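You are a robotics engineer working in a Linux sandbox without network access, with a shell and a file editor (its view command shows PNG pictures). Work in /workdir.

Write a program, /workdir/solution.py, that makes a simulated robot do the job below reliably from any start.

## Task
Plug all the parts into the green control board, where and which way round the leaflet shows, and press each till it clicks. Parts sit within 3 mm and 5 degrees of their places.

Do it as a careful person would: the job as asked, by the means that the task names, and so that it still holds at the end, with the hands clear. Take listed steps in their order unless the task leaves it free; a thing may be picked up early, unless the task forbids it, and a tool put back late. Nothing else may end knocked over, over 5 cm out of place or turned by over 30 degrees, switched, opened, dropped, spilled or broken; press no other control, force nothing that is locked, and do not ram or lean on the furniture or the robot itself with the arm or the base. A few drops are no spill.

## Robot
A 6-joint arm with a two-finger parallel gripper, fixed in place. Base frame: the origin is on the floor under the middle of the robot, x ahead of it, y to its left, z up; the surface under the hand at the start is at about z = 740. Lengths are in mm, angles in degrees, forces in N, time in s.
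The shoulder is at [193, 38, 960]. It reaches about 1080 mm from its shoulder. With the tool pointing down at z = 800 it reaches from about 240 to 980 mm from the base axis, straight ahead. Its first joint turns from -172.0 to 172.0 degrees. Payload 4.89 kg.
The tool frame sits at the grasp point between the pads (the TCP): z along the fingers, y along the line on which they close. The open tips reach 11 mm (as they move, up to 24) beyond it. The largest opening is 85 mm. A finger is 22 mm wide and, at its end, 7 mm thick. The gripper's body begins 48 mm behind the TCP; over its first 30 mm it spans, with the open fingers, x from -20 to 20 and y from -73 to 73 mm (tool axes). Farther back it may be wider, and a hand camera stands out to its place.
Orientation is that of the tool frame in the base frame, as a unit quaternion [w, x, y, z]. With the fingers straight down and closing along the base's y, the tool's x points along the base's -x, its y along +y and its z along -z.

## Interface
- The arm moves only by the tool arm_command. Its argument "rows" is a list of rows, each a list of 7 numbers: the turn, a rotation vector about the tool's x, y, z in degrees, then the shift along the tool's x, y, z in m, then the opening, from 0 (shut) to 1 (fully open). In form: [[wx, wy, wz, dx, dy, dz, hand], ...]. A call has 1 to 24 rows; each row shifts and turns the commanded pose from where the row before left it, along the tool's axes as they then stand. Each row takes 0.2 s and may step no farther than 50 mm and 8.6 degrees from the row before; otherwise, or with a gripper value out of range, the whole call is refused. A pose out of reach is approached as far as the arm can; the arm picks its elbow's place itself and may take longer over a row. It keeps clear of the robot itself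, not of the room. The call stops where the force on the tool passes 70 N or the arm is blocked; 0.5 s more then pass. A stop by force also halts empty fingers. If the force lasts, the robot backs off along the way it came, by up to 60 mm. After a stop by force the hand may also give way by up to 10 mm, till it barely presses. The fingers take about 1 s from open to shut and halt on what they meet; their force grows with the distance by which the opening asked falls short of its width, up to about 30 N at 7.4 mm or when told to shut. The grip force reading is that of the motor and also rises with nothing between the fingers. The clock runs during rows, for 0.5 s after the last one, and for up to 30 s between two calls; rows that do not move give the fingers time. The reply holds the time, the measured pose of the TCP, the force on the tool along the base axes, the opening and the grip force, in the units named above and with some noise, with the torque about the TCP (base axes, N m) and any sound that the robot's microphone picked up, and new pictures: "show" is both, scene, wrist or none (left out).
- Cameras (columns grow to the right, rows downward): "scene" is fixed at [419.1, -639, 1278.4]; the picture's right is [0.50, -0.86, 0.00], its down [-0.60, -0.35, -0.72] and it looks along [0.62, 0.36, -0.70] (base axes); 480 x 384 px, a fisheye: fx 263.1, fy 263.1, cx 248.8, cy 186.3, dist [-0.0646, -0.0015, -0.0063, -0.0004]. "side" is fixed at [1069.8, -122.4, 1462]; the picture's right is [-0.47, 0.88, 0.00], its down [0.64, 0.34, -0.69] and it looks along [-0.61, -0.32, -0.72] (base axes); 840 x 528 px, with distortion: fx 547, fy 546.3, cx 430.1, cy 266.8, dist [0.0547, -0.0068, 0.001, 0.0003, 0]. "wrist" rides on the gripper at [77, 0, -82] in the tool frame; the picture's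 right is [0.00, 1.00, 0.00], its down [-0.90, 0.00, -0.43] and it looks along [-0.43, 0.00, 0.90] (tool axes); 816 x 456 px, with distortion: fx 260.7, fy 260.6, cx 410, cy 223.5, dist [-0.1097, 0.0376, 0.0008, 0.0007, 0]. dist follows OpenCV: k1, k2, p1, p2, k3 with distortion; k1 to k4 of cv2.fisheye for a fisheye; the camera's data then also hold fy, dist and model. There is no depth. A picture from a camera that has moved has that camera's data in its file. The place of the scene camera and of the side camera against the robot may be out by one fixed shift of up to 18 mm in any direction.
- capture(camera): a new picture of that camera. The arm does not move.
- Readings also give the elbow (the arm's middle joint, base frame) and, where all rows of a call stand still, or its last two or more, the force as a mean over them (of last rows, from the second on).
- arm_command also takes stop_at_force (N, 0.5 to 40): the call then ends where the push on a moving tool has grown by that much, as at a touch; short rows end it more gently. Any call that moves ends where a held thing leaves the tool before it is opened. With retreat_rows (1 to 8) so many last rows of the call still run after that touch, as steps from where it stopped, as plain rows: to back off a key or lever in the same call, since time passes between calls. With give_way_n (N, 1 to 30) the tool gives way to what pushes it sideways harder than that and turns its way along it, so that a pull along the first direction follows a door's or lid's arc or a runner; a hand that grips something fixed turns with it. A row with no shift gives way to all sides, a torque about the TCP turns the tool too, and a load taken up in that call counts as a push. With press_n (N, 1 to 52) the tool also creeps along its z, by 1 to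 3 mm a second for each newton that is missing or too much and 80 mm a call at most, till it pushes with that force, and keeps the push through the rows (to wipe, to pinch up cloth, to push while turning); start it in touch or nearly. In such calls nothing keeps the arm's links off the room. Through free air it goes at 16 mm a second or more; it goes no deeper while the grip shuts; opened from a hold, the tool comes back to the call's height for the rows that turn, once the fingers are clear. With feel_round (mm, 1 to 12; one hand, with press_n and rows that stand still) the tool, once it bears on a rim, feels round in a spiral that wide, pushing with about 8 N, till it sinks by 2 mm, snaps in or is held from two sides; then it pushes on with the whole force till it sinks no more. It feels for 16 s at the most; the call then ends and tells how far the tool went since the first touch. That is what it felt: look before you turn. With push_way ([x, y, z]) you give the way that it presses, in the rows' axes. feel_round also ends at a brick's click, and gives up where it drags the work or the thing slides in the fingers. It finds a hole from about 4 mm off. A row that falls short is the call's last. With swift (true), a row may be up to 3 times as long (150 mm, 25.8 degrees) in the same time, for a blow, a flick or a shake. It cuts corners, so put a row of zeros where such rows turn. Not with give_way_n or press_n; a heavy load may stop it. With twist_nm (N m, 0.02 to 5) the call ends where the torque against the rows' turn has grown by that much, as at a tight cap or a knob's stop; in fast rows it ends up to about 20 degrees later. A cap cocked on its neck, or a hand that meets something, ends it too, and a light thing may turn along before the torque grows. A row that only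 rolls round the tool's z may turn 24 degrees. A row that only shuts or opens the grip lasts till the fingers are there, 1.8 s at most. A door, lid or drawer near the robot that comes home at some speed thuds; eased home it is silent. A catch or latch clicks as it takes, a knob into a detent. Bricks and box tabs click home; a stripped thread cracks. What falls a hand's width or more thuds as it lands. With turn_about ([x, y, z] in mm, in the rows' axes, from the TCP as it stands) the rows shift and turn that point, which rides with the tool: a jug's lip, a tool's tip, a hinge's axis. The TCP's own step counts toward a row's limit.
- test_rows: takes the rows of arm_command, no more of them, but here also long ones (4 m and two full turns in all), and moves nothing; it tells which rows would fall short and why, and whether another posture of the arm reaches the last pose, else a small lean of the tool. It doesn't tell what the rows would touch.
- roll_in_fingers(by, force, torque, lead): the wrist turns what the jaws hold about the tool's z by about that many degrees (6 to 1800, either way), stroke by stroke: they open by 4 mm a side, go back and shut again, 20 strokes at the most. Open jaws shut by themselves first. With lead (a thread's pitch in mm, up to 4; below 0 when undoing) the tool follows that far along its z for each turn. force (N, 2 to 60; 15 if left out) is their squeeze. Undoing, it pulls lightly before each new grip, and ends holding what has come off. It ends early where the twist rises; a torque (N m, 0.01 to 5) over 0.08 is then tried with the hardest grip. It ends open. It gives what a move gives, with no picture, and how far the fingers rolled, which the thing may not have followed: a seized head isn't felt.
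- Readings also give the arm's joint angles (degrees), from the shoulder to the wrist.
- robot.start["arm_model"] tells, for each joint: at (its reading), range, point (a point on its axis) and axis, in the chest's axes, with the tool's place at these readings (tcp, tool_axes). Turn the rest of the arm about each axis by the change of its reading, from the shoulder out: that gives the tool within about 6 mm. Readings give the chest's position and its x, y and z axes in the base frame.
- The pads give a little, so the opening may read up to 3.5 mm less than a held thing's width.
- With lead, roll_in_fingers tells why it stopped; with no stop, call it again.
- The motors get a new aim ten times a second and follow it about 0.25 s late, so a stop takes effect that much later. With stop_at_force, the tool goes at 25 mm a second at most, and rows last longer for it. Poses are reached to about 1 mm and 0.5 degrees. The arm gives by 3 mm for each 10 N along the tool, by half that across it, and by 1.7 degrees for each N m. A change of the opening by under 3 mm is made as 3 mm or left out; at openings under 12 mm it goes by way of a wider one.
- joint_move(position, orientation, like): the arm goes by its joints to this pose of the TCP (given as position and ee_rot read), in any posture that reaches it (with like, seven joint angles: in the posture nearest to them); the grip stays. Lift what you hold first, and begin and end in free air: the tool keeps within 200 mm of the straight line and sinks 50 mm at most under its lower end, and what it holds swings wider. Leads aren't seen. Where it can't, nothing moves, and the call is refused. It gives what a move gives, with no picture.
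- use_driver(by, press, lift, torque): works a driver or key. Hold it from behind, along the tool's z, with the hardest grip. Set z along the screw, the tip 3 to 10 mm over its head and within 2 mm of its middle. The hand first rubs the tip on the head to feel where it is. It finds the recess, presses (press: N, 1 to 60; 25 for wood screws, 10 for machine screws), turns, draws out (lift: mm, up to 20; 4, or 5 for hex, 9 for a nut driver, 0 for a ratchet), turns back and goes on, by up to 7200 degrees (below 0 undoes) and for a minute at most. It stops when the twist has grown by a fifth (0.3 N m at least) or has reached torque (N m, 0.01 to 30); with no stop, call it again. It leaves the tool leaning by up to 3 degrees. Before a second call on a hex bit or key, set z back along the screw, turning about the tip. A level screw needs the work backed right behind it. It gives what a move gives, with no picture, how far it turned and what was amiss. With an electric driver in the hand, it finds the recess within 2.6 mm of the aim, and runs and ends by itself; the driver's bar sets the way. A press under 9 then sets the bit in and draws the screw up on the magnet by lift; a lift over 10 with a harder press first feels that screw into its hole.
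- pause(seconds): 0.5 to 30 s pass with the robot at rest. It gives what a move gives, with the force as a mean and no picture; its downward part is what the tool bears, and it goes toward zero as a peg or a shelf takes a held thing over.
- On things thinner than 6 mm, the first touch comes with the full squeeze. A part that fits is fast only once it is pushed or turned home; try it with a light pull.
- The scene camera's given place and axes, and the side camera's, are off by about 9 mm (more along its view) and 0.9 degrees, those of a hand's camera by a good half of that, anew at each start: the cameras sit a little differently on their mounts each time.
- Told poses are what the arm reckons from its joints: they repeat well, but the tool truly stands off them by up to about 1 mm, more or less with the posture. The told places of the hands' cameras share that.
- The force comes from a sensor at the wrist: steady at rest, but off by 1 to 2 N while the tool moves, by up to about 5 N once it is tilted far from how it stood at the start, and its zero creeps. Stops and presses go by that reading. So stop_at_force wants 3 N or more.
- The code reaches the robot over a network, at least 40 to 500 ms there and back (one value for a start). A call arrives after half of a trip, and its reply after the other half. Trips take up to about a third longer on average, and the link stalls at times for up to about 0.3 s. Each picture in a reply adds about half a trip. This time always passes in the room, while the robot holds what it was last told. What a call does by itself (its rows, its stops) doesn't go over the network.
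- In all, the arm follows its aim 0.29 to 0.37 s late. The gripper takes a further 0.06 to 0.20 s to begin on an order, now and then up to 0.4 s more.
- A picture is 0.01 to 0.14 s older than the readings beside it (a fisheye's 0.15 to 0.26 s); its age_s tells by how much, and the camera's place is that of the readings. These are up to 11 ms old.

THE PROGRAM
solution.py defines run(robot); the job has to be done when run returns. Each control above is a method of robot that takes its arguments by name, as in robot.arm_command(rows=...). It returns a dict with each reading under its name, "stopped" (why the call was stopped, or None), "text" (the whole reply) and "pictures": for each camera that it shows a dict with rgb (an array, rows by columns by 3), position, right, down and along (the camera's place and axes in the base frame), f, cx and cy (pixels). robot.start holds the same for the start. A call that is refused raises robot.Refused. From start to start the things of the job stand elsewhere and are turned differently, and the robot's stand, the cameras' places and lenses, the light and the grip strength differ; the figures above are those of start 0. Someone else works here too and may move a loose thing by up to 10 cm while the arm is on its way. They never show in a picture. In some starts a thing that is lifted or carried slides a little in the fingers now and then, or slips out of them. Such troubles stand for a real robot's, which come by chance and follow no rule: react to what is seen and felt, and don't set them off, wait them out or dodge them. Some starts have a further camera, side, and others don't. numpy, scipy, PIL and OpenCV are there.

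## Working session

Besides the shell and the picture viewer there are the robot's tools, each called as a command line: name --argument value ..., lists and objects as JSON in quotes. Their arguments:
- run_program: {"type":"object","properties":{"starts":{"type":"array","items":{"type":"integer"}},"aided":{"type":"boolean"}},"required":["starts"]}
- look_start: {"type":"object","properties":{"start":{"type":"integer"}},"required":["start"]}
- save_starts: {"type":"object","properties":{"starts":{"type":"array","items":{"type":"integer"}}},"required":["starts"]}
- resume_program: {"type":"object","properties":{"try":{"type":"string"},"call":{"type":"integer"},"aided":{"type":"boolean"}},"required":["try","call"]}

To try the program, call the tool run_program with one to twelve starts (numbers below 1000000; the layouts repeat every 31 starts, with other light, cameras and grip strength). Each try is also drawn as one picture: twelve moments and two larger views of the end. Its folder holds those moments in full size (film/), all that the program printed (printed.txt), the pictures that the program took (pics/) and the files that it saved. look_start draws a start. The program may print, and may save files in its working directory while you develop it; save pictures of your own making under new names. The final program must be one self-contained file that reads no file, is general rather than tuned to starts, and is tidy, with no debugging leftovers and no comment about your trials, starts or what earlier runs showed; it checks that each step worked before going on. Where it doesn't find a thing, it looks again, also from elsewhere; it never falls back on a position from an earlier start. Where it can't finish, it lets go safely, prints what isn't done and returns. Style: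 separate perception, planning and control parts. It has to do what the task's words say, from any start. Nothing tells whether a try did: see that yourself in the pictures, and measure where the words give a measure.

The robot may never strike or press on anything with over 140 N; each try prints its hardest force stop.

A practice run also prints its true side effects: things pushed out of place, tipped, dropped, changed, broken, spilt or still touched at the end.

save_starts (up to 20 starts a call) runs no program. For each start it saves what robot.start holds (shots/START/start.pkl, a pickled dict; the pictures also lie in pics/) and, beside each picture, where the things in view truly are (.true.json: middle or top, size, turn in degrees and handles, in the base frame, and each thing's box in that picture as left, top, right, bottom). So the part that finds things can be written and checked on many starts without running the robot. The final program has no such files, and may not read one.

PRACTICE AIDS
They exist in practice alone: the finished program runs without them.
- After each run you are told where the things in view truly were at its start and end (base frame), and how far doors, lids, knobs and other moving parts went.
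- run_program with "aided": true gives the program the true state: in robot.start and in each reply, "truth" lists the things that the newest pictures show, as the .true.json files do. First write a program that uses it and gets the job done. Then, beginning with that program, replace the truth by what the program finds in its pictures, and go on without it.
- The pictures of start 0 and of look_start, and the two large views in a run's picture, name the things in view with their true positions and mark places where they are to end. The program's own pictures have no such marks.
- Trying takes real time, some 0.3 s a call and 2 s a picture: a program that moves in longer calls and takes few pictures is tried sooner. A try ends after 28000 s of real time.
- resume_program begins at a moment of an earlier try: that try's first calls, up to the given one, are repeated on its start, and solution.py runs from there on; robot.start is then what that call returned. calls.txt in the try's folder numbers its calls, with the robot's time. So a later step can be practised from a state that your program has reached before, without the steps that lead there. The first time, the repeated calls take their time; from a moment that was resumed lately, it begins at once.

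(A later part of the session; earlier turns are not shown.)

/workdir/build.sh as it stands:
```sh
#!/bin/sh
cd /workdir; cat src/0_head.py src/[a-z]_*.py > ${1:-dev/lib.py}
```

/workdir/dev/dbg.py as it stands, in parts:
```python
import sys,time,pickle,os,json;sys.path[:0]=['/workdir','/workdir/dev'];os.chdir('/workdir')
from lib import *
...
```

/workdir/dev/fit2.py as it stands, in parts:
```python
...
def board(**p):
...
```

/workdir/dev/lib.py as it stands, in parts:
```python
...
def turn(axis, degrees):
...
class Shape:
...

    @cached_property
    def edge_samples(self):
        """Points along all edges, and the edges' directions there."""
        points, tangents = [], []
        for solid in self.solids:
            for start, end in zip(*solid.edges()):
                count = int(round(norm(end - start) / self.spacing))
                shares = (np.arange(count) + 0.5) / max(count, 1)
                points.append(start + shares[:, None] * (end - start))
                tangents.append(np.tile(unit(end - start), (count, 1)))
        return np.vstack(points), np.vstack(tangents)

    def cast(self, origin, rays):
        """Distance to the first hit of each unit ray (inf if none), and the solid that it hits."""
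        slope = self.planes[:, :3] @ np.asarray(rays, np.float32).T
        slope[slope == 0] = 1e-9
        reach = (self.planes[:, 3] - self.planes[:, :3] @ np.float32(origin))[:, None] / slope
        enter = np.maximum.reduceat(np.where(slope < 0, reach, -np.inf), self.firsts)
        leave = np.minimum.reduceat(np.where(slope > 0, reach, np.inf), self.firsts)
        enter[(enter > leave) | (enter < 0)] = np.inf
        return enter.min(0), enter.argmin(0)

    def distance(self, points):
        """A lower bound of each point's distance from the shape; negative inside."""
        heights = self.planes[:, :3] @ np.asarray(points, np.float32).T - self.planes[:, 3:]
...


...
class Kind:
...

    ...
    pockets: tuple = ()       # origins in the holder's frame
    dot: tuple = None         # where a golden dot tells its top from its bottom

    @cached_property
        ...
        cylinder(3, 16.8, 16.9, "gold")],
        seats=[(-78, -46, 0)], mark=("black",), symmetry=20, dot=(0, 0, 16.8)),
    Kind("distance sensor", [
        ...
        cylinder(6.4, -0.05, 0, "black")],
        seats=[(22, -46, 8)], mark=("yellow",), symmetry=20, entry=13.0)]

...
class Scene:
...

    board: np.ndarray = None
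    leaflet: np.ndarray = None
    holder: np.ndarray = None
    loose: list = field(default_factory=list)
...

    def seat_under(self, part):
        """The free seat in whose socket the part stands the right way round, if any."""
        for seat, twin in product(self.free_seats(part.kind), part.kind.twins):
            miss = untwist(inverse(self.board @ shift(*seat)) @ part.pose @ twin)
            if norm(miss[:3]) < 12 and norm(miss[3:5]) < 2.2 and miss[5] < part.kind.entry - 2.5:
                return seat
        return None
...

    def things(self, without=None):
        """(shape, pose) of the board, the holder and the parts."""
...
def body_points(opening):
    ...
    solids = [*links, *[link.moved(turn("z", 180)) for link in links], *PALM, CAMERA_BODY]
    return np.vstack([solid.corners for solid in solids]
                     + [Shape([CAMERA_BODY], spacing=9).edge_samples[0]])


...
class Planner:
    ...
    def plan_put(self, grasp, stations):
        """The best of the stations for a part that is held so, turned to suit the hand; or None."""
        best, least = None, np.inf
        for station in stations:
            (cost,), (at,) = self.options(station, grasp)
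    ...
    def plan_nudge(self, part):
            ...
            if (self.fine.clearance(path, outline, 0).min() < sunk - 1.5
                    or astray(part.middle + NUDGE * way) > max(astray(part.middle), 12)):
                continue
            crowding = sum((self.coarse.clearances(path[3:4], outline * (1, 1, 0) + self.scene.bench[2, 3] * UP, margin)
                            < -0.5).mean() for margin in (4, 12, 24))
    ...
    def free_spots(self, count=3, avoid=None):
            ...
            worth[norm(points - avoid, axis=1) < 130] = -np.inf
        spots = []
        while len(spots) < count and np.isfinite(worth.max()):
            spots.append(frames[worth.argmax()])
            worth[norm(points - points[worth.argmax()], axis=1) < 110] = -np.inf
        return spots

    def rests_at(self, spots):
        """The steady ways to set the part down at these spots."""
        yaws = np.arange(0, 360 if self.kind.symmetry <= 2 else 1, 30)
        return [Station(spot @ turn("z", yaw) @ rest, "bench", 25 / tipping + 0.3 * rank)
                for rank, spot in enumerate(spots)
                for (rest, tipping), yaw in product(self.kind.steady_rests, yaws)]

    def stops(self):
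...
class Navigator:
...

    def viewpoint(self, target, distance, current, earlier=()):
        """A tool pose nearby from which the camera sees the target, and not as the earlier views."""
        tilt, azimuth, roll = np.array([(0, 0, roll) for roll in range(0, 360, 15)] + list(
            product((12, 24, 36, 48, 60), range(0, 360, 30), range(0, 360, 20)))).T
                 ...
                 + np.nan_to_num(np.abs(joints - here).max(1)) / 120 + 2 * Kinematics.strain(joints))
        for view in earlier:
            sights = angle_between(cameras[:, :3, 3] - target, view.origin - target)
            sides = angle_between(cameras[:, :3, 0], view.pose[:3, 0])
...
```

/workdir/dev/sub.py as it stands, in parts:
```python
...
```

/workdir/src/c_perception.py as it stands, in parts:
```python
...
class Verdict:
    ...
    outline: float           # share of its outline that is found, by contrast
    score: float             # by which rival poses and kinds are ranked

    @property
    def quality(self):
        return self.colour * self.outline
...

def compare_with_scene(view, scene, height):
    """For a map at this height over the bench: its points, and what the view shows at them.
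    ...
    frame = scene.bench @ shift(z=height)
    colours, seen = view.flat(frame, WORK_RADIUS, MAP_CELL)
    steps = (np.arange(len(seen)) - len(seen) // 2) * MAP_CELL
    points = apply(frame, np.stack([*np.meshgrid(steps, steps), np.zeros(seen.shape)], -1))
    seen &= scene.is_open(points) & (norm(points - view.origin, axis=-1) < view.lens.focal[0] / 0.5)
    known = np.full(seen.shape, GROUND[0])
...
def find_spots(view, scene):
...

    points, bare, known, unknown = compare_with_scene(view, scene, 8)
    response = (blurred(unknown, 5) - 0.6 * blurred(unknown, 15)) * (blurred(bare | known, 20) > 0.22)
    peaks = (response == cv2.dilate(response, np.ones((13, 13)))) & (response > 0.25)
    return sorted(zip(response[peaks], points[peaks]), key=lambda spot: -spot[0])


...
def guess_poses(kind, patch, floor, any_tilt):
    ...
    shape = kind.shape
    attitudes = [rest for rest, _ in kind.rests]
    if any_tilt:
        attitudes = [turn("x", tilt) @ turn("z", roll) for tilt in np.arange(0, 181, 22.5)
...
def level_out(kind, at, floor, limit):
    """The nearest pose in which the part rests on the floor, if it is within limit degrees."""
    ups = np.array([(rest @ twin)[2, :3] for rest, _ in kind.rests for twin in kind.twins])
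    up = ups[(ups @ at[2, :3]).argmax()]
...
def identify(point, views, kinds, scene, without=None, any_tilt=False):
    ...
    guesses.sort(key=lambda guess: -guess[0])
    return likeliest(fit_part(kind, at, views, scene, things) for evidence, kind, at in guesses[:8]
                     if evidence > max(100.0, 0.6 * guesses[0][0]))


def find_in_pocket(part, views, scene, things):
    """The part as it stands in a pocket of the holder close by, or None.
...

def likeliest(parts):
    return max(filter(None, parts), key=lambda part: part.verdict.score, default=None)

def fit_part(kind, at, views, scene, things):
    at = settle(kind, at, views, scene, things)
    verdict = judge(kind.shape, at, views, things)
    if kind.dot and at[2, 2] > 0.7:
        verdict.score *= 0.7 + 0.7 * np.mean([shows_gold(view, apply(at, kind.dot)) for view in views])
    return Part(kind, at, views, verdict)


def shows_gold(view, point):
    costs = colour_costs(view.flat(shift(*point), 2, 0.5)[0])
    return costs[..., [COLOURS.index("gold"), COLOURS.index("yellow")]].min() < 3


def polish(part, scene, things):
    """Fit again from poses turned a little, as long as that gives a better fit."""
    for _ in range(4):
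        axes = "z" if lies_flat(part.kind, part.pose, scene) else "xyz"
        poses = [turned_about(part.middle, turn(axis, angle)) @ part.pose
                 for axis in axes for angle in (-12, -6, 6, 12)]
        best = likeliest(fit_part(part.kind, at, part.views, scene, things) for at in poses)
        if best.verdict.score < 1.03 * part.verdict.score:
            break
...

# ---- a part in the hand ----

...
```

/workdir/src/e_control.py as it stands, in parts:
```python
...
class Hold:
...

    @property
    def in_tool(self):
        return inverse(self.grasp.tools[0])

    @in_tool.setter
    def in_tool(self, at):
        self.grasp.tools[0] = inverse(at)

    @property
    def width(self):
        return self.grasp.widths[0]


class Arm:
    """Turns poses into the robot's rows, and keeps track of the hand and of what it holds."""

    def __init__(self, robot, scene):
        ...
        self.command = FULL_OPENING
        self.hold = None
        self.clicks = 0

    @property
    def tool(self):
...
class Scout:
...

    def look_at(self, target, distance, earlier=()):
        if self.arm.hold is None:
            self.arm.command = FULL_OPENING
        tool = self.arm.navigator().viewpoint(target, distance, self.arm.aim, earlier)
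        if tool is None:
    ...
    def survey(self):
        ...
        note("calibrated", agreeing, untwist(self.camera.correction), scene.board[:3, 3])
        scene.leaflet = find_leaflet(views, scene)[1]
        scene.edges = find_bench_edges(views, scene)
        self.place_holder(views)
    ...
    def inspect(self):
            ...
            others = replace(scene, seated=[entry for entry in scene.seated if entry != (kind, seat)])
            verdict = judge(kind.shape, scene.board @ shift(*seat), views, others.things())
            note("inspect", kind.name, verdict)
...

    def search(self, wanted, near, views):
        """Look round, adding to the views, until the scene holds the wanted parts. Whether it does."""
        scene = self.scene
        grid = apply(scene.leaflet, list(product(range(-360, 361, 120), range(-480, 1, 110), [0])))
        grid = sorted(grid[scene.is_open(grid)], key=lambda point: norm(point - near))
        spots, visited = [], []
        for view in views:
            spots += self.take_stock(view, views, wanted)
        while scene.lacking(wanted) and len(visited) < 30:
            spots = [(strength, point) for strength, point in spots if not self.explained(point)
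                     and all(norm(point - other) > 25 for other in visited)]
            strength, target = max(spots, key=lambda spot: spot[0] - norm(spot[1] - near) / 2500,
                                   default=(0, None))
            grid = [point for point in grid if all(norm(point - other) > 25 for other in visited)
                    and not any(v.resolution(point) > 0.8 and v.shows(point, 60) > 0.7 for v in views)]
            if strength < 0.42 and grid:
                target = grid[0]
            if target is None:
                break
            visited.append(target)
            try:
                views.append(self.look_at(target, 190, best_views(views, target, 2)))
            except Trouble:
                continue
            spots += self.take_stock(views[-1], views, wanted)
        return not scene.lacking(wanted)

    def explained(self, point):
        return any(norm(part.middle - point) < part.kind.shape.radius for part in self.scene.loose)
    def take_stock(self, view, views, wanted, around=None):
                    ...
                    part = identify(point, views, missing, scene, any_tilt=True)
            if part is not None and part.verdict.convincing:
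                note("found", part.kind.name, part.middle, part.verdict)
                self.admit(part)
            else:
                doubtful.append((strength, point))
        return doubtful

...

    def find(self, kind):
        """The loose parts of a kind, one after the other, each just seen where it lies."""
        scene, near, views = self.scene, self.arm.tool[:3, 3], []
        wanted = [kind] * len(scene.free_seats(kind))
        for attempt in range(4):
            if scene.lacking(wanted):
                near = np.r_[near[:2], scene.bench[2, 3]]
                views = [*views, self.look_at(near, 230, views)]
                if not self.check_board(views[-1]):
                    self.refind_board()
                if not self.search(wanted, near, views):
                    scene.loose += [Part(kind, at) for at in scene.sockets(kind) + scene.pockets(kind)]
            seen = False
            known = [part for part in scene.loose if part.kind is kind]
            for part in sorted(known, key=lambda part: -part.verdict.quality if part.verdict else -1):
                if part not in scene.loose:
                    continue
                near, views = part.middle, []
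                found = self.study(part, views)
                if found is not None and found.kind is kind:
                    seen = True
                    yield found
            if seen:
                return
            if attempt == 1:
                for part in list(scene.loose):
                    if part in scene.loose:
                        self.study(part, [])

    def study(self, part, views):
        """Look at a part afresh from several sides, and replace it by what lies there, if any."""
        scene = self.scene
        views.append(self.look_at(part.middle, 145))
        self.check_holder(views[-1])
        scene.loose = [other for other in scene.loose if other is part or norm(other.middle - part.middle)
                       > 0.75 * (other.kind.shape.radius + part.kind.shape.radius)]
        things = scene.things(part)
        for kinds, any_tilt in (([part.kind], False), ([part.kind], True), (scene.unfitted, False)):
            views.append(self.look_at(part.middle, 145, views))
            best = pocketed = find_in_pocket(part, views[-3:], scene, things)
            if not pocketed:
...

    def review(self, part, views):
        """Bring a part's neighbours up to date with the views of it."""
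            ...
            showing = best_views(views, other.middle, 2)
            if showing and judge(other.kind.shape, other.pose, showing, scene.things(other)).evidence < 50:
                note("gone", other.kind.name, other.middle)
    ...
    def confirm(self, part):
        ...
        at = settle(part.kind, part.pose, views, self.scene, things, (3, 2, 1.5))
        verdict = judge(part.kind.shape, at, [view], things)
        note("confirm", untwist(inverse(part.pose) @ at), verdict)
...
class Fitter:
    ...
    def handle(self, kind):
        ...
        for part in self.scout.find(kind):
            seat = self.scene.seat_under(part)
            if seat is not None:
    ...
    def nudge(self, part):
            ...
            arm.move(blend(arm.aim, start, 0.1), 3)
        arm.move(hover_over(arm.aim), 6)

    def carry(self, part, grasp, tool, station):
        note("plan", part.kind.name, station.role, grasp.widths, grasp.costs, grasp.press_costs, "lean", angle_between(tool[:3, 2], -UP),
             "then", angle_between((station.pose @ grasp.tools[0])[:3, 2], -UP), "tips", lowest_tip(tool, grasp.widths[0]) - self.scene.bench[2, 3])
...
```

```bash
cd /workdir && cp -r src /tmp/src_022 && cat > /tmp/ed.py <<'E'
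import sys; sys.path.insert(0,'/workdir/dev')
from sub import sub
# ---- models
sub('b','''    dot: tuple = None         # where a golden dot tells its top from its bottom
''','''    dotted_end: int = 0       # of a round part: 1 if its top has a dot or hole, -1 if its bottom has
''')
sub('b','symmetry=20, dot=(0, 0, 16.8))','symmetry=20, dotted_end=1)')
sub('b','symmetry=20, entry=13.0)]','symmetry=20, entry=13.0, dotted_end=-1)]')
sub('b','''    @cached_property
    def rests(self):
        """The ways it can lie on the plane z = 0: (pose, tilt that tips it over), best first."""
        corners = self.shape.corners - self.mass_centre
        found = []
        for *down, offset in ConvexHull(corners).equations:
            rotation = Rotation.align_vectors([(0, 0, -1)], [down])[0].as_matrix()
            lying = corners @ rotation.T
            footprint = ConvexHull(lying[lying[:, 2] < offset + 0.15, :2], qhull_options="QJ")
            tipping = np.degrees(np.arctan2(-footprint.equations[:, 2].max(), -offset))
            found.append((shift(z=-offset) @ pose(rotation) @ shift(*-self.mass_centre), tipping))
        rests = []
        for rest, tipping in sorted(found, key=lambda item: -item[1]):
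            if tipping > 4 and all((rest @ twin)[2, :3] @ other[2, :3] < 0.99
                                   for other, _ in rests for twin in self.twins):
                rests.append((rest, tipping))
        return rests

    @cached_property
    def steady_rests(self):
        """Those on one of its square faces, from which it doesn't tip easily."""
        return [(rest, tipping) for rest, tipping in self.rests
                if tipping > 13 and np.abs(rest[2, :3]).max() > 0.995]
''','''    def tipping(self, rest, rocking=0.15):
        """The tilt that tips it out of a rest, if corners up to rocking over the floor catch it."""
        corners, centre = apply(rest, self.shape.corners), apply(rest, self.mass_centre)
        footprint = ConvexHull((corners - centre)[corners[:, 2] < rocking, :2], qhull_options="QJ")
        return np.degrees(np.arctan2(-footprint.equations[:, 2].max(), centre[2]))

    @cached_property
    def rests(self):
        """The poses in which it can lie on the plane z = 0, the steadiest first."""
        faces = [shift(z=-offset) @ pose(Rotation.align_vectors([-UP], [down])[0].as_matrix())
                 @ shift(*-self.mass_centre)
                 for *down, offset in ConvexHull(self.shape.corners - self.mass_centre).equations]
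        rests = []
        for face in sorted(faces, key=self.tipping, reverse=True):
            alike = np.array([face @ twin for twin in self.twins])
            if self.tipping(face) > 4 and all((alike[:, 2, :3] @ other[2, :3] < 0.99).all() for other in rests):
                rests.append(alike[alike[:, 2, 1].argmax()])
        return rests

    @cached_property
    def steady_rests(self):
        """Those on a square face in which it can be set down, each with the tilt that tips it."""
        rests = [(rest, self.tipping(rest, 0.8)) for rest in self.rests if np.abs(rest[2, :3]).max() > 0.995]
        return [(rest, tipping) for rest, tipping in rests if tipping > 8.5]
''')
sub('b','''    def seat_under(self, part):
        """The free seat in whose socket the part stands the right way round, if any."""
        for seat, twin in product(self.free_seats(part.kind), part.kind.twins):
            miss = untwist(inverse(self.board @ shift(*seat)) @ part.pose @ twin)
            if norm(miss[:3]) < 12 and norm(miss[3:5]) < 2.2 and miss[5] < part.kind.entry - 2.5:
''','''    def seat_under(self, kind, at):
        """The free seat in whose socket a part at this pose stands the right way round, if any."""
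        for seat, twin in product(self.free_seats(kind), kind.twins):
            miss = untwist(inverse(self.board @ shift(*seat)) @ at @ twin)
            if norm(miss[:3]) < 12 and norm(miss[3:5]) < 2.2 and -3 < miss[5] < kind.entry - 2.5:
''')
sub('b','''    board: np.ndarray = None
''','''    board: np.ndarray = None
    home: np.ndarray = None                         # where the board's middle was at first
''')
sub('b','''    def things(self, without=None):''','''    def is_over_board(self, point):
        return (np.abs(apply(inverse(self.board), point)[:2]) < BOARD.high[:2]).all()

    def things(self, without=None):''')
# ---- perception
sub('c','''    attitudes = [rest for rest, _ in kind.rests]
''','''    attitudes = kind.rests
''')
sub('c','for rest, _ in kind.rests for twin','for rest in kind.rests for twin')
sub('c','''    score: float             # by which rival poses and kinds are ranked
''','''    score: float             # by which rival poses and kinds are ranked
    witnesses: int           # so many views bear it out
    convincing: bool
''')
sub('c','''
    @property
    def convincing(self):
        return self.quality > 0.22 and self.evidence > 180


def judge(shape, at, views, things):
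    """How well the views bear out a shape at a pose; those spoilt by glare or shade count less."""
    middle = apply(at, shape.middle)
    evidence, colour, outline, faint, count, resolution = np.transpose([
        (*Patch(view, middle, shape.radius, 0.8, things).weigh(shape, at),
         *outline_support(shape, at, view, things), view.resolution(middle)) for view in views])
    weights = count * resolution * (0.1 + colour * outline) ** 1.5 + 1e-6
    scores = np.maximum(evidence, 1) * (0.15 + colour * outline) * (1 + faint)
    return Verdict(*np.average([evidence, colour, outline], 1, weights), np.average(scores, 0, resolution))
''','''

def judge(kind, at, views, scene, things):
    """How well the views bear out a part at a pose; those spoilt by glare or shade count less.

    In its pocket or socket a part has the colours of what is round it: there its outline counts.
    """
    shape, middle = kind.shape, apply(at, kind.shape.middle)
    evidence, colour, outline, faint, count, resolution = np.transpose([
        (*Patch(view, middle, shape.radius, 0.8, things).weigh(shape, at),
         *outline_support(shape, at, view, things), view.resolution(middle)) for view in views])
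    in_place = scene.is_pocketed(kind, at) or scene.seat_under(kind, at) is not None
    evidence += in_place * 500 * np.clip((outline - 0.3) / 0.2, 0, 1)
    quality = colour * outline
    score = np.average(np.maximum(evidence, 1) * (0.15 + quality) * (1 + faint), 0, resolution)
    witnesses = int(((evidence > 100) & (quality > 0.15)).sum())
    weights = count * resolution * (0.1 + quality) ** 1.5 + 1e-6
    evidence, colour, outline = np.average([evidence, colour, outline], 1, weights)
    return Verdict(evidence, colour, outline, score * (1 + 0.4 * dot_agreement(kind, at, views)), witnesses,
                   evidence > 180 and colour * outline > (0.3 if scene.is_over_board(middle) else 0.22))


def dot_agreement(kind, at, views):
    """From -1 to 1: whether the views show a round part's dot or hole on the right end alone."""
    radii = np.hypot(*np.mgrid[-6:6.1:0.5, -6:6.1:0.5])
    votes = []
    for view, side in product(views if kind.dotted_end else (), (1, -1)):
        end = at @ shift(z=kind.shape.high[2] * (side > 0))
        squareness = side * unit(view.origin - end[:3, 3]) @ end[:3, 2]
        colours, seen = view.flat(end, 6, 0.5)
        if squareness > 0.3 and seen.all():
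            yellowness = colours[..., 0] - colours[..., 2]
            centre, ring = yellowness[radii < 2.2], np.median(yellowness[np.abs(radii - 5.5) < 0.6])
            dotted = np.abs(centre - ring).max() > 0.45 * max(ring, centre.max(), 45)
            votes.append(squareness if dotted == (side == kind.dotted_end) else -squareness)
    return sum(votes) / (np.abs(votes).sum() + 0.2)
''')
s=open('/workdir/src/c_perception.py').read()
a=s.index('def find_in_pocket');b=s.index('def likeliest')
s=s[:a]+s[b:]
a=s.index('def fit_part');b=s.index('# ---- a part in the hand')
s=s[:a]+'''def fit_part(kind, at, views, scene, things):
    at = settle(kind, at, views, scene, things)
    return Part(kind, at, views, judge(kind, at, views, scene, things))


def polish(part, scene, things):
    """Fit again from poses turned a little, or end for end, as long as that gives a better fit."""
    for _ in range(4):
        axes = "z" if lies_flat(part.kind, part.pose, scene) else "xyz"
        poses = [turned_about(part.middle, turn(axis, angle)) @ part.pose
                 for axis in axes for angle in (-12, -6, 6, 12)]
        if part.kind.dotted_end:
            poses.append(part.pose @ turned_about(part.kind.shape.middle, turn("y", 180)))
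        best = likeliest(fit_part(part.kind, at, part.views, scene, things) for at in poses)
        if best.verdict.score < 1.03 * part.verdict.score:
            break
        part = best
    return part


'''+s[b:]
open('/workdir/src/c_perception.py','w').write(s)
sub('c','''    return likeliest(fit_part(kind, at, views, scene, things) for evidence, kind, at in guesses[:8]
                     if evidence > max(100.0, 0.6 * guesses[0][0]))
''','''    guesses = [(kind, at) for evidence, kind, at in guesses[:8] if evidence > max(100.0, 0.6 * guesses[0][0])]
    guesses += [(kind, at) for kind in kinds for at in scene.sockets(kind) + scene.pockets(kind)
                if norm(apply(at, kind.shape.middle) - point) < kind.shape.radius + 8]
    return likeliest(fit_part(kind, at, views, scene, things) for kind, at in guesses)
''')
sub('c','''def compare_with_scene(view, scene, height):''','''def compare_with_scene(view, scene, height, half_size=WORK_RADIUS):''')
sub('c','''    colours, seen = view.flat(frame, WORK_RADIUS, MAP_CELL)
    steps = (np.arange(len(seen)) - len(seen) // 2) * MAP_CELL
    points = apply(frame, np.stack([*np.meshgrid(steps, steps), np.zeros(seen.shape)], -1))
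''','''    colours, seen = view.flat(frame, half_size, MAP_CELL)
    steps = (np.arange(len(seen)) - len(seen) // 2) * MAP_CELL
    points = apply(frame, np.stack([*np.meshgrid(steps, steps), np.zeros(seen.shape)], -1))
''')
sub('c','''    points, bare, known, unknown = compare_with_scene(view, scene, 8)
    response = (blurred(unknown, 5) - 0.6 * blurred(unknown, 15)) * (blurred(bare | known, 20) > 0.22)
    peaks = (response == cv2.dilate(response, np.ones((13, 13)))) & (response > 0.25)
    return sorted(zip(response[peaks], points[peaks]), key=lambda spot: -spot[0])
''','''    spots = []
    for on_board, height, half_size in ((False, 8, WORK_RADIUS), (True, BOARD_HEIGHT + 13, 140)):
        points, bare, known, unknown = compare_with_scene(view, scene, height, half_size)
        response = (blurred(unknown, 5) - 0.6 * blurred(unknown, 15)) * (blurred(bare | known, 20) > 0.22)
        peaks = (response == cv2.dilate(response, np.ones((13, 13)))) & (response > 0.25)
        spots += [spot for spot in zip(response[peaks], points[peaks]) if scene.is_over_board(spot[1]) == on_board]
    return sorted(spots, key=lambda spot: -spot[0])
''')
# ---- planning
sub('d','''    return np.vstack([solid.corners for solid in solids]
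                     + [Shape([CAMERA_BODY], spacing=9).edge_samples[0]])
''','''    body = Shape(solids, spacing=13)
    return np.vstack([body.corners, body.edge_samples[0]])
''')
sub('d','''        yaws = np.arange(0, 360 if self.kind.symmetry <= 2 else 1, 30)
        return [Station(spot @ turn("z", yaw) @ rest, "bench", 25 / tipping + 0.3 * rank)
                for rank, spot in enumerate(spots)
                for (rest, tipping), yaw in product(self.kind.steady_rests, yaws)]
''','''        return [Station(spot @ turn("z", yaw) @ rest, "bench", 25 / tipping + 0.3 * rank)
                for (rank, spot), (rest, tipping) in product(enumerate(spots), self.kind.steady_rests)
                for yaw in range(0, 360 // self.kind.symmetry if abs(rest[2, 2]) > 0.99 else 360, 30)]
''')
sub('d','''                    or astray(part.middle + NUDGE * way) > max(astray(part.middle), 12)):
''','''                    or astray(part.middle + NUDGE * way) > max(astray(part.middle), 12)
                    or dragging and norm(self.scene.board[:3, 3] + NUDGE * way - self.scene.home) > NUDGE + 5):
''')
sub('d','''        best, least = None, np.inf
        for bearing, lean in''','''        dragging = any(map(self.scene.is_over_board, outline))  # the board may be pushed along with it
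        best, least = None, np.inf
        for bearing, lean in''')
sub('d','''    def viewpoint(self, target, distance, current, earlier=()):
        """A tool pose nearby from which the camera sees the target, and not as the earlier views."""
''','''    def viewpoint(self, target, distance, current, earlier=(), axis=(0, 0, 0)):
        """A tool pose nearby from which the camera sees the target, and not as the earlier views.

        Given a level axis, it rather looks from one of its ends.
        """
''')
sub('d','''        for view in earlier:
            sights''','''        costs -= 8 * np.abs(unit(cameras[:, :3, 3] - target) @ axis)
        for view in earlier:
            sights''')
# ---- control
sub('e','''        self.hold = None
        self.clicks = 0
''','''        self.hold = None
        self.slipped_at = None           # where the hand was when it last lost a part
        self.clicks = 0
''')
sub('e','''                self.hold = None
                raise Trouble("the part has slipped''','''                self.hold, self.slipped_at = None, self.tool[:3, 3]
                raise Trouble("the part has slipped''')
sub('e','''    def look_at(self, target, distance, earlier=()):''','''    def look_at(self, target, distance, earlier=(), axis=(0, 0, 0)):''')
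sub('e','self.arm.aim, earlier)','self.arm.aim, earlier, axis)')
sub('e','''        scene.leaflet = find_leaflet(views, scene)[1]
''','''        scene.home, scene.leaflet = scene.board[:3, 3].copy(), find_leaflet(views, scene)[1]
''')
sub('e','''judge(kind.shape, scene.board @ shift(*seat), views, others.things())''','''judge(kind, scene.board @ shift(*seat), views, others, others.things())''')
sub('e','''judge(other.kind.shape, other.pose, showing, scene.things(other))''','''judge(other.kind, other.pose, showing, scene, scene.things(other))''')
sub('e','''judge(part.kind.shape, at, [view], things)''','''judge(part.kind, at, [view], self.scene, things)''')
sub('e','scene.seat_under(part)','scene.seat_under(kind, part.pose)')
s=open('/workdir/src/e_control.py').read()
a=s.index('    def search(self');b=s.index('    def explained')
s=s[:a]+'''    def search(self, wanted, near, views):
        """Look round, adding to the views, until the scene holds the wanted parts. Whether it does."""
        scene = self.scene
        grid = apply(scene.leaflet, list(product(range(-360, 361, 120), range(-480, 1, 110), [0])))
        grid, spots, visited = grid[scene.is_open(grid)], [], []
        for view in views:
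            spots += self.take_stock(view, views, wanted)
        while scene.lacking(wanted) and len(visited) < 30:
            grid = [point for point in grid
                    if not any(view.resolution(point) > 0.8 and view.shows(point, 60) > 0.7 for view in views)]
            leads = [(strength - norm(point - near) / 1200, point)
                     for strength, point in spots + [(0.42, point) for point in grid]
                     if not self.explained(point) and all(norm(point - other) > 25 for other in visited)]
            if not leads:
                break
            _, target = max(leads, key=lambda lead: lead[0])
            visited.append(target)
            try:
                views.append(self.look_at(target, 190, best_views(views, target, 2)))
            except Trouble:
                continue
            spots += self.take_stock(views[-1], views, wanted)
        return not scene.lacking(wanted)

'''+s[b:]
a=s.index('    def find(self, kind)');b=s.index('    def review')
s=s[:a]+'''    def find(self, kind):
        """The loose parts of a kind, one after the other, each just seen where it lies."""
        scene, views = self.scene, []
        near, self.arm.slipped_at = self.arm.slipped_at, None
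        wanted = [kind] * len(scene.free_seats(kind))
        for attempt in range(5):
            if scene.lacking(wanted):
                views = self.seek(wanted, self.arm.tool[:3, 3] if near is None else near, views[-8:])
            seen = False
            known = [part for part in scene.loose if part.kind is kind]
            for part in sorted(known, key=lambda part: -part.verdict.quality if part.verdict else -1):
                if part in scene.loose:
                    views = []
                    found = self.study(part, views)
                    if found is not None and found.kind is kind:
                        seen = True
                        yield found
                    elif near is None:
                        near = part.middle
            if seen:
                return
            if attempt == 1:
                for part in list(scene.loose):
                    if part in scene.loose:
                        self.study(part, [])

    def seek(self, wanted, near, views):
        """Search for missing parts, beginning near a point. Returns the views with the new ones.

        If they aren't seen, they may hide in their own sockets or pockets: these are to be studied.
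        """
        scene, kind = self.scene, wanted[0]
        near = np.r_[near[:2], scene.bench[2, 3]]
        views = [*views, self.look_at(near, 230, views)]
        if not self.check_board(views[-1]):
            self.refind_board()
        if not self.search(wanted, near, views):
            scene.loose += [Part(kind, at) for at in scene.sockets(kind) + scene.pockets(kind)]
        return views

    def study(self, part, views):
        """Look at a part afresh from several sides, and replace it by what lies there, if any."""
        scene = self.scene
        views.append(self.look_at(part.middle, 145))
        self.check_holder(views[-1])
        scene.loose = [other for other in scene.loose if other is part or norm(other.middle - part.middle)
                       > 0.75 * (other.kind.shape.radius + part.kind.shape.radius)]
        things, best = scene.things(part), part
        for kinds, any_tilt in (([part.kind], False), ([part.kind], True), (scene.unfitted, False)):
            ends = best.pose[:3, 2] * (1, 1, 0) * best.kind.dotted_end
            views.append(self.look_at(part.middle, 145, views, ends))
            any_tilt |= len(kinds) == 1 and not lies_flat(part.kind, part.pose, scene)
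            rivals = [fit_part(part.kind, part.pose, views[-3:], scene, things),
                      identify(part.middle, views[-3:], kinds, scene, part, any_tilt)]
            best = polish(likeliest(rivals), scene, things)
            note("study", best.kind.name, best.verdict, "up", best.pose[2, :3], "moved", gap(best.pose, part.pose)[0], dot_agreement(best.kind, best.pose, best.views))
            sure = not best.kind.dotted_end or dot_agreement(best.kind, best.pose, best.views) > 0.5
            if sure and best.verdict.quality > 0.3 or best.verdict.evidence < 50:
                break
        scene.loose.remove(part)
        if best.verdict.convincing:
            scene.loose.append(best)
            self.review(best, views)
        return best if best in scene.loose else None

'''+s[b:]
open('/workdir/src/e_control.py','w').write(s)
sub('e','''            if part is not None and part.verdict.convincing:
                note("found", part.kind.name, part.middle, part.verdict)
                self.admit(part)
            else:
                doubtful.append((strength, point))
''','''            if part is None or not part.verdict.convincing:
                doubtful.append((strength, point))
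            elif part.verdict.witnesses < 2 and part.verdict.quality < 0.4:
                doubtful.append((strength + 0.1, point))
            else:
                note("found", part.kind.name, part.middle, part.verdict)
                self.admit(part)
''')
sub('e','''        arm.move(hover_over(arm.aim), 6)

    def carry''','''        arm.move(hover_over(arm.aim), 6)
        self.scout.refind_board()

    def carry''')
E
python3 /tmp/ed.py && ./build.sh && python3 - <<'E'
import sys;sys.path.insert(0,'/workdir/dev')
from dbg import *
for k in KINDS:
    print(k.name,[(r[2,:3].round(2).tolist()) for r in k.rests],'\n     steady',[(r[2,:3].round(2).tolist(),round(t)) for r,t in k.steady_rests],len(grasps_of(k).costs))
print(len(body_points(20.)),len(finger_points(20.,3.)))
E
```

```text
processor module [[-0.0, 0.0, -1.0], [0.0, 0.0, 1.0], [0.0, 1.0, -0.01], [0.0, -1.0, -0.01]] 
     steady [([-0.0, 0.0, -1.0], 49), ([0.0, 0.0, 1.0], 42)] 27566
motor driver [[-0.0, 0.0, -1.0], [1.0, 0.0, -0.08], [0.0, 1.0, -0.04], [0.0, 0.0, 1.0], [0.0, -1.0, -0.04], [-0.99, 0.0, -0.13]] 
     steady [([-0.0, 0.0, -1.0], 32), ([1.0, 0.0, -0.08], 29), ([0.0, 1.0, -0.04], 28), ([0.0, 0.0, 1.0], 28), ([0.0, -1.0, -0.04], 28)] 35656
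radio module [[0.0, 0.0, 1.0], [-0.39, 0.0, -0.92], [0.0, 1.0, 0.0], [0.0, -1.0, 0.0], [0.99, 0.0, -0.12], [-0.89, 0.0, -0.45], [-0.88, -0.15, 0.45]] 
     steady [([0.0, 0.0, 1.0], 37), ([0.0, 1.0, 0.0], 40), ([0.0, -1.0, 0.0], 39)] 20288
relay [[0.0, 0.0, -1.0], [0.0, 1.0, 0.0], [0.0, 0.0, 1.0], [1.0, 0.0, 0.0]] 
     steady [([0.0, 0.0, -1.0], 36), ([0.0, 1.0, 0.0], 34), ([0.0, 0.0, 1.0], 29), ([1.0, 0.0, 0.0], 29)] 41216
terminal block [[0.0, 0.0, -1.0], [0.0, 1.0, -0.01], [0.0, 0.0, 1.0], [1.0, 0.0, 0.0]] 
     steady [([0.0, 0.0, -1.0], 37), ([0.0, 1.0, -0.01], 27), ([0.0, 0.0, 1.0], 17), ([1.0, 0.0, 0.0], 32)] 38804
blade fuse [[0.0, 1.0, 0.0], [0.0, 0.0, -1.0], [1.0, 0.0, 0.0]] 
     steady [([0.0, 1.0, 0.0], 68), ([0.0, 0.0, -1.0], 19), ([1.0, 0.0, 0.0], 14)] 20538
display module [[-0.0, 0.0, -1.0], [0.0, 0.0, 1.0], [0.0, 1.0, 0.0], [0.0, -1.0, 0.0], [-1.0, 0.0, -0.01], [1.0, 0.0, -0.01]] 
     steady [([-0.0, 0.0, -1.0], 65), ([0.0, 0.0, 1.0], 45), ([0.0, 1.0, 0.0], 25), ([0.0, -1.0, 0.0], 19), ([-1.0, 0.0, -0.01], 12), ([1.0, 0.0, -0.01], 12)] 48560
buzzer [[-0.0, 0.0, -1.0], [0.0, 0.0, 1.0], [-0.0, 1.0, 0.0], [-0.0, 0.9, 0.43]] 
     steady [([-0.0, 0.0, -1.0], 52), ([0.0, 0.0, 1.0], 34), ([-0.0, 1.0, 0.0], 9)] 19544
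distance sensor [[0.0, -1.0, 0.0], [0.0, 1.0, -0.0], [0.0, 0.17, -0.99], [0.99, 0.12, -0.0], [-0.99, 0.12, -0.0], [0.0, 0.0, 1.0]] 
     steady [([0.0, -1.0, 0.0], 55), ([0.0, 1.0, -0.0], 40)] 15670
speed knob [[0.0, 0.0, 1.0], [-0.0, 0.0, -1.0], [0.0, 1.0, -0.0]] 
     steady [([0.0, 0.0, 1.0], 49), ([-0.0, 0.0, -1.0], 45), ([0.0, 1.0, -0.0], 9)] 22160
496 288
```

```bash
cd /workdir && ls && wc -l src/*.py && ls dev && cat build.sh mk.sh && df -h /workdir | tail -1
```

```text
build.sh
dev
mk.sh
pics
runs
shots
solution.py
src
start0
truthlist.py
    25 src/0_head.py
   212 src/a_geometry.py
   287 src/b_models.py
   825 src/c_perception.py
   512 src/d_planning.py
   755 src/e_control.py
  2616 total
ba.py
ba0.pkl
base.py
cases0.pkl
cases1.pkl
core0.py
dbg.py
e1.py
extra_014_start0.pkl
extra_014_start3.pkl
extra_014_start5.pkl
fit1.py
fit2.py
fit3.py
fit4.py
fit5.py
fit6.py
fit7.py
leaflets.pkl
lib.py
m_all.py
m_drop.py
m_probe.py
m_survey.py
mem.sh
poses0.pkl
pr.sh
probe.npz
show1.py
show2.py
show3.py
show4.py
spy.py
stats.py
sub.py
t1.py
t10.py
t11.py
t12.py
t13.py
t14.py
t15.py
t16.py
t17.py
t18.py
t19.py
t2.py
t20.py
t21.py
t22.py
t23.py
t24.py
t25.py
t26.py
t27.py
t3.py
t4.py
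t5.py
t6.py
t7.py
t8.py
t9.py
tcol.py
tplan.py
tr.sh
v1.py
v2.py
v3.py
v4.py
v5.py
v6.py
v7.py
xp.py
#!/bin/sh
cd /workdir; cat src/0_head.py src/[a-z]_*.py > ${1:-dev/lib.py}
#!/bin/sh
cd /workdir; ./build.sh; cat dev/lib.py dev/spy.py dev/$1.py > solution.py; python3 -c "import ast;ast.parse(open('solution.py').read())"
/dev/vda        252G  4.7G   77G   6% /
```

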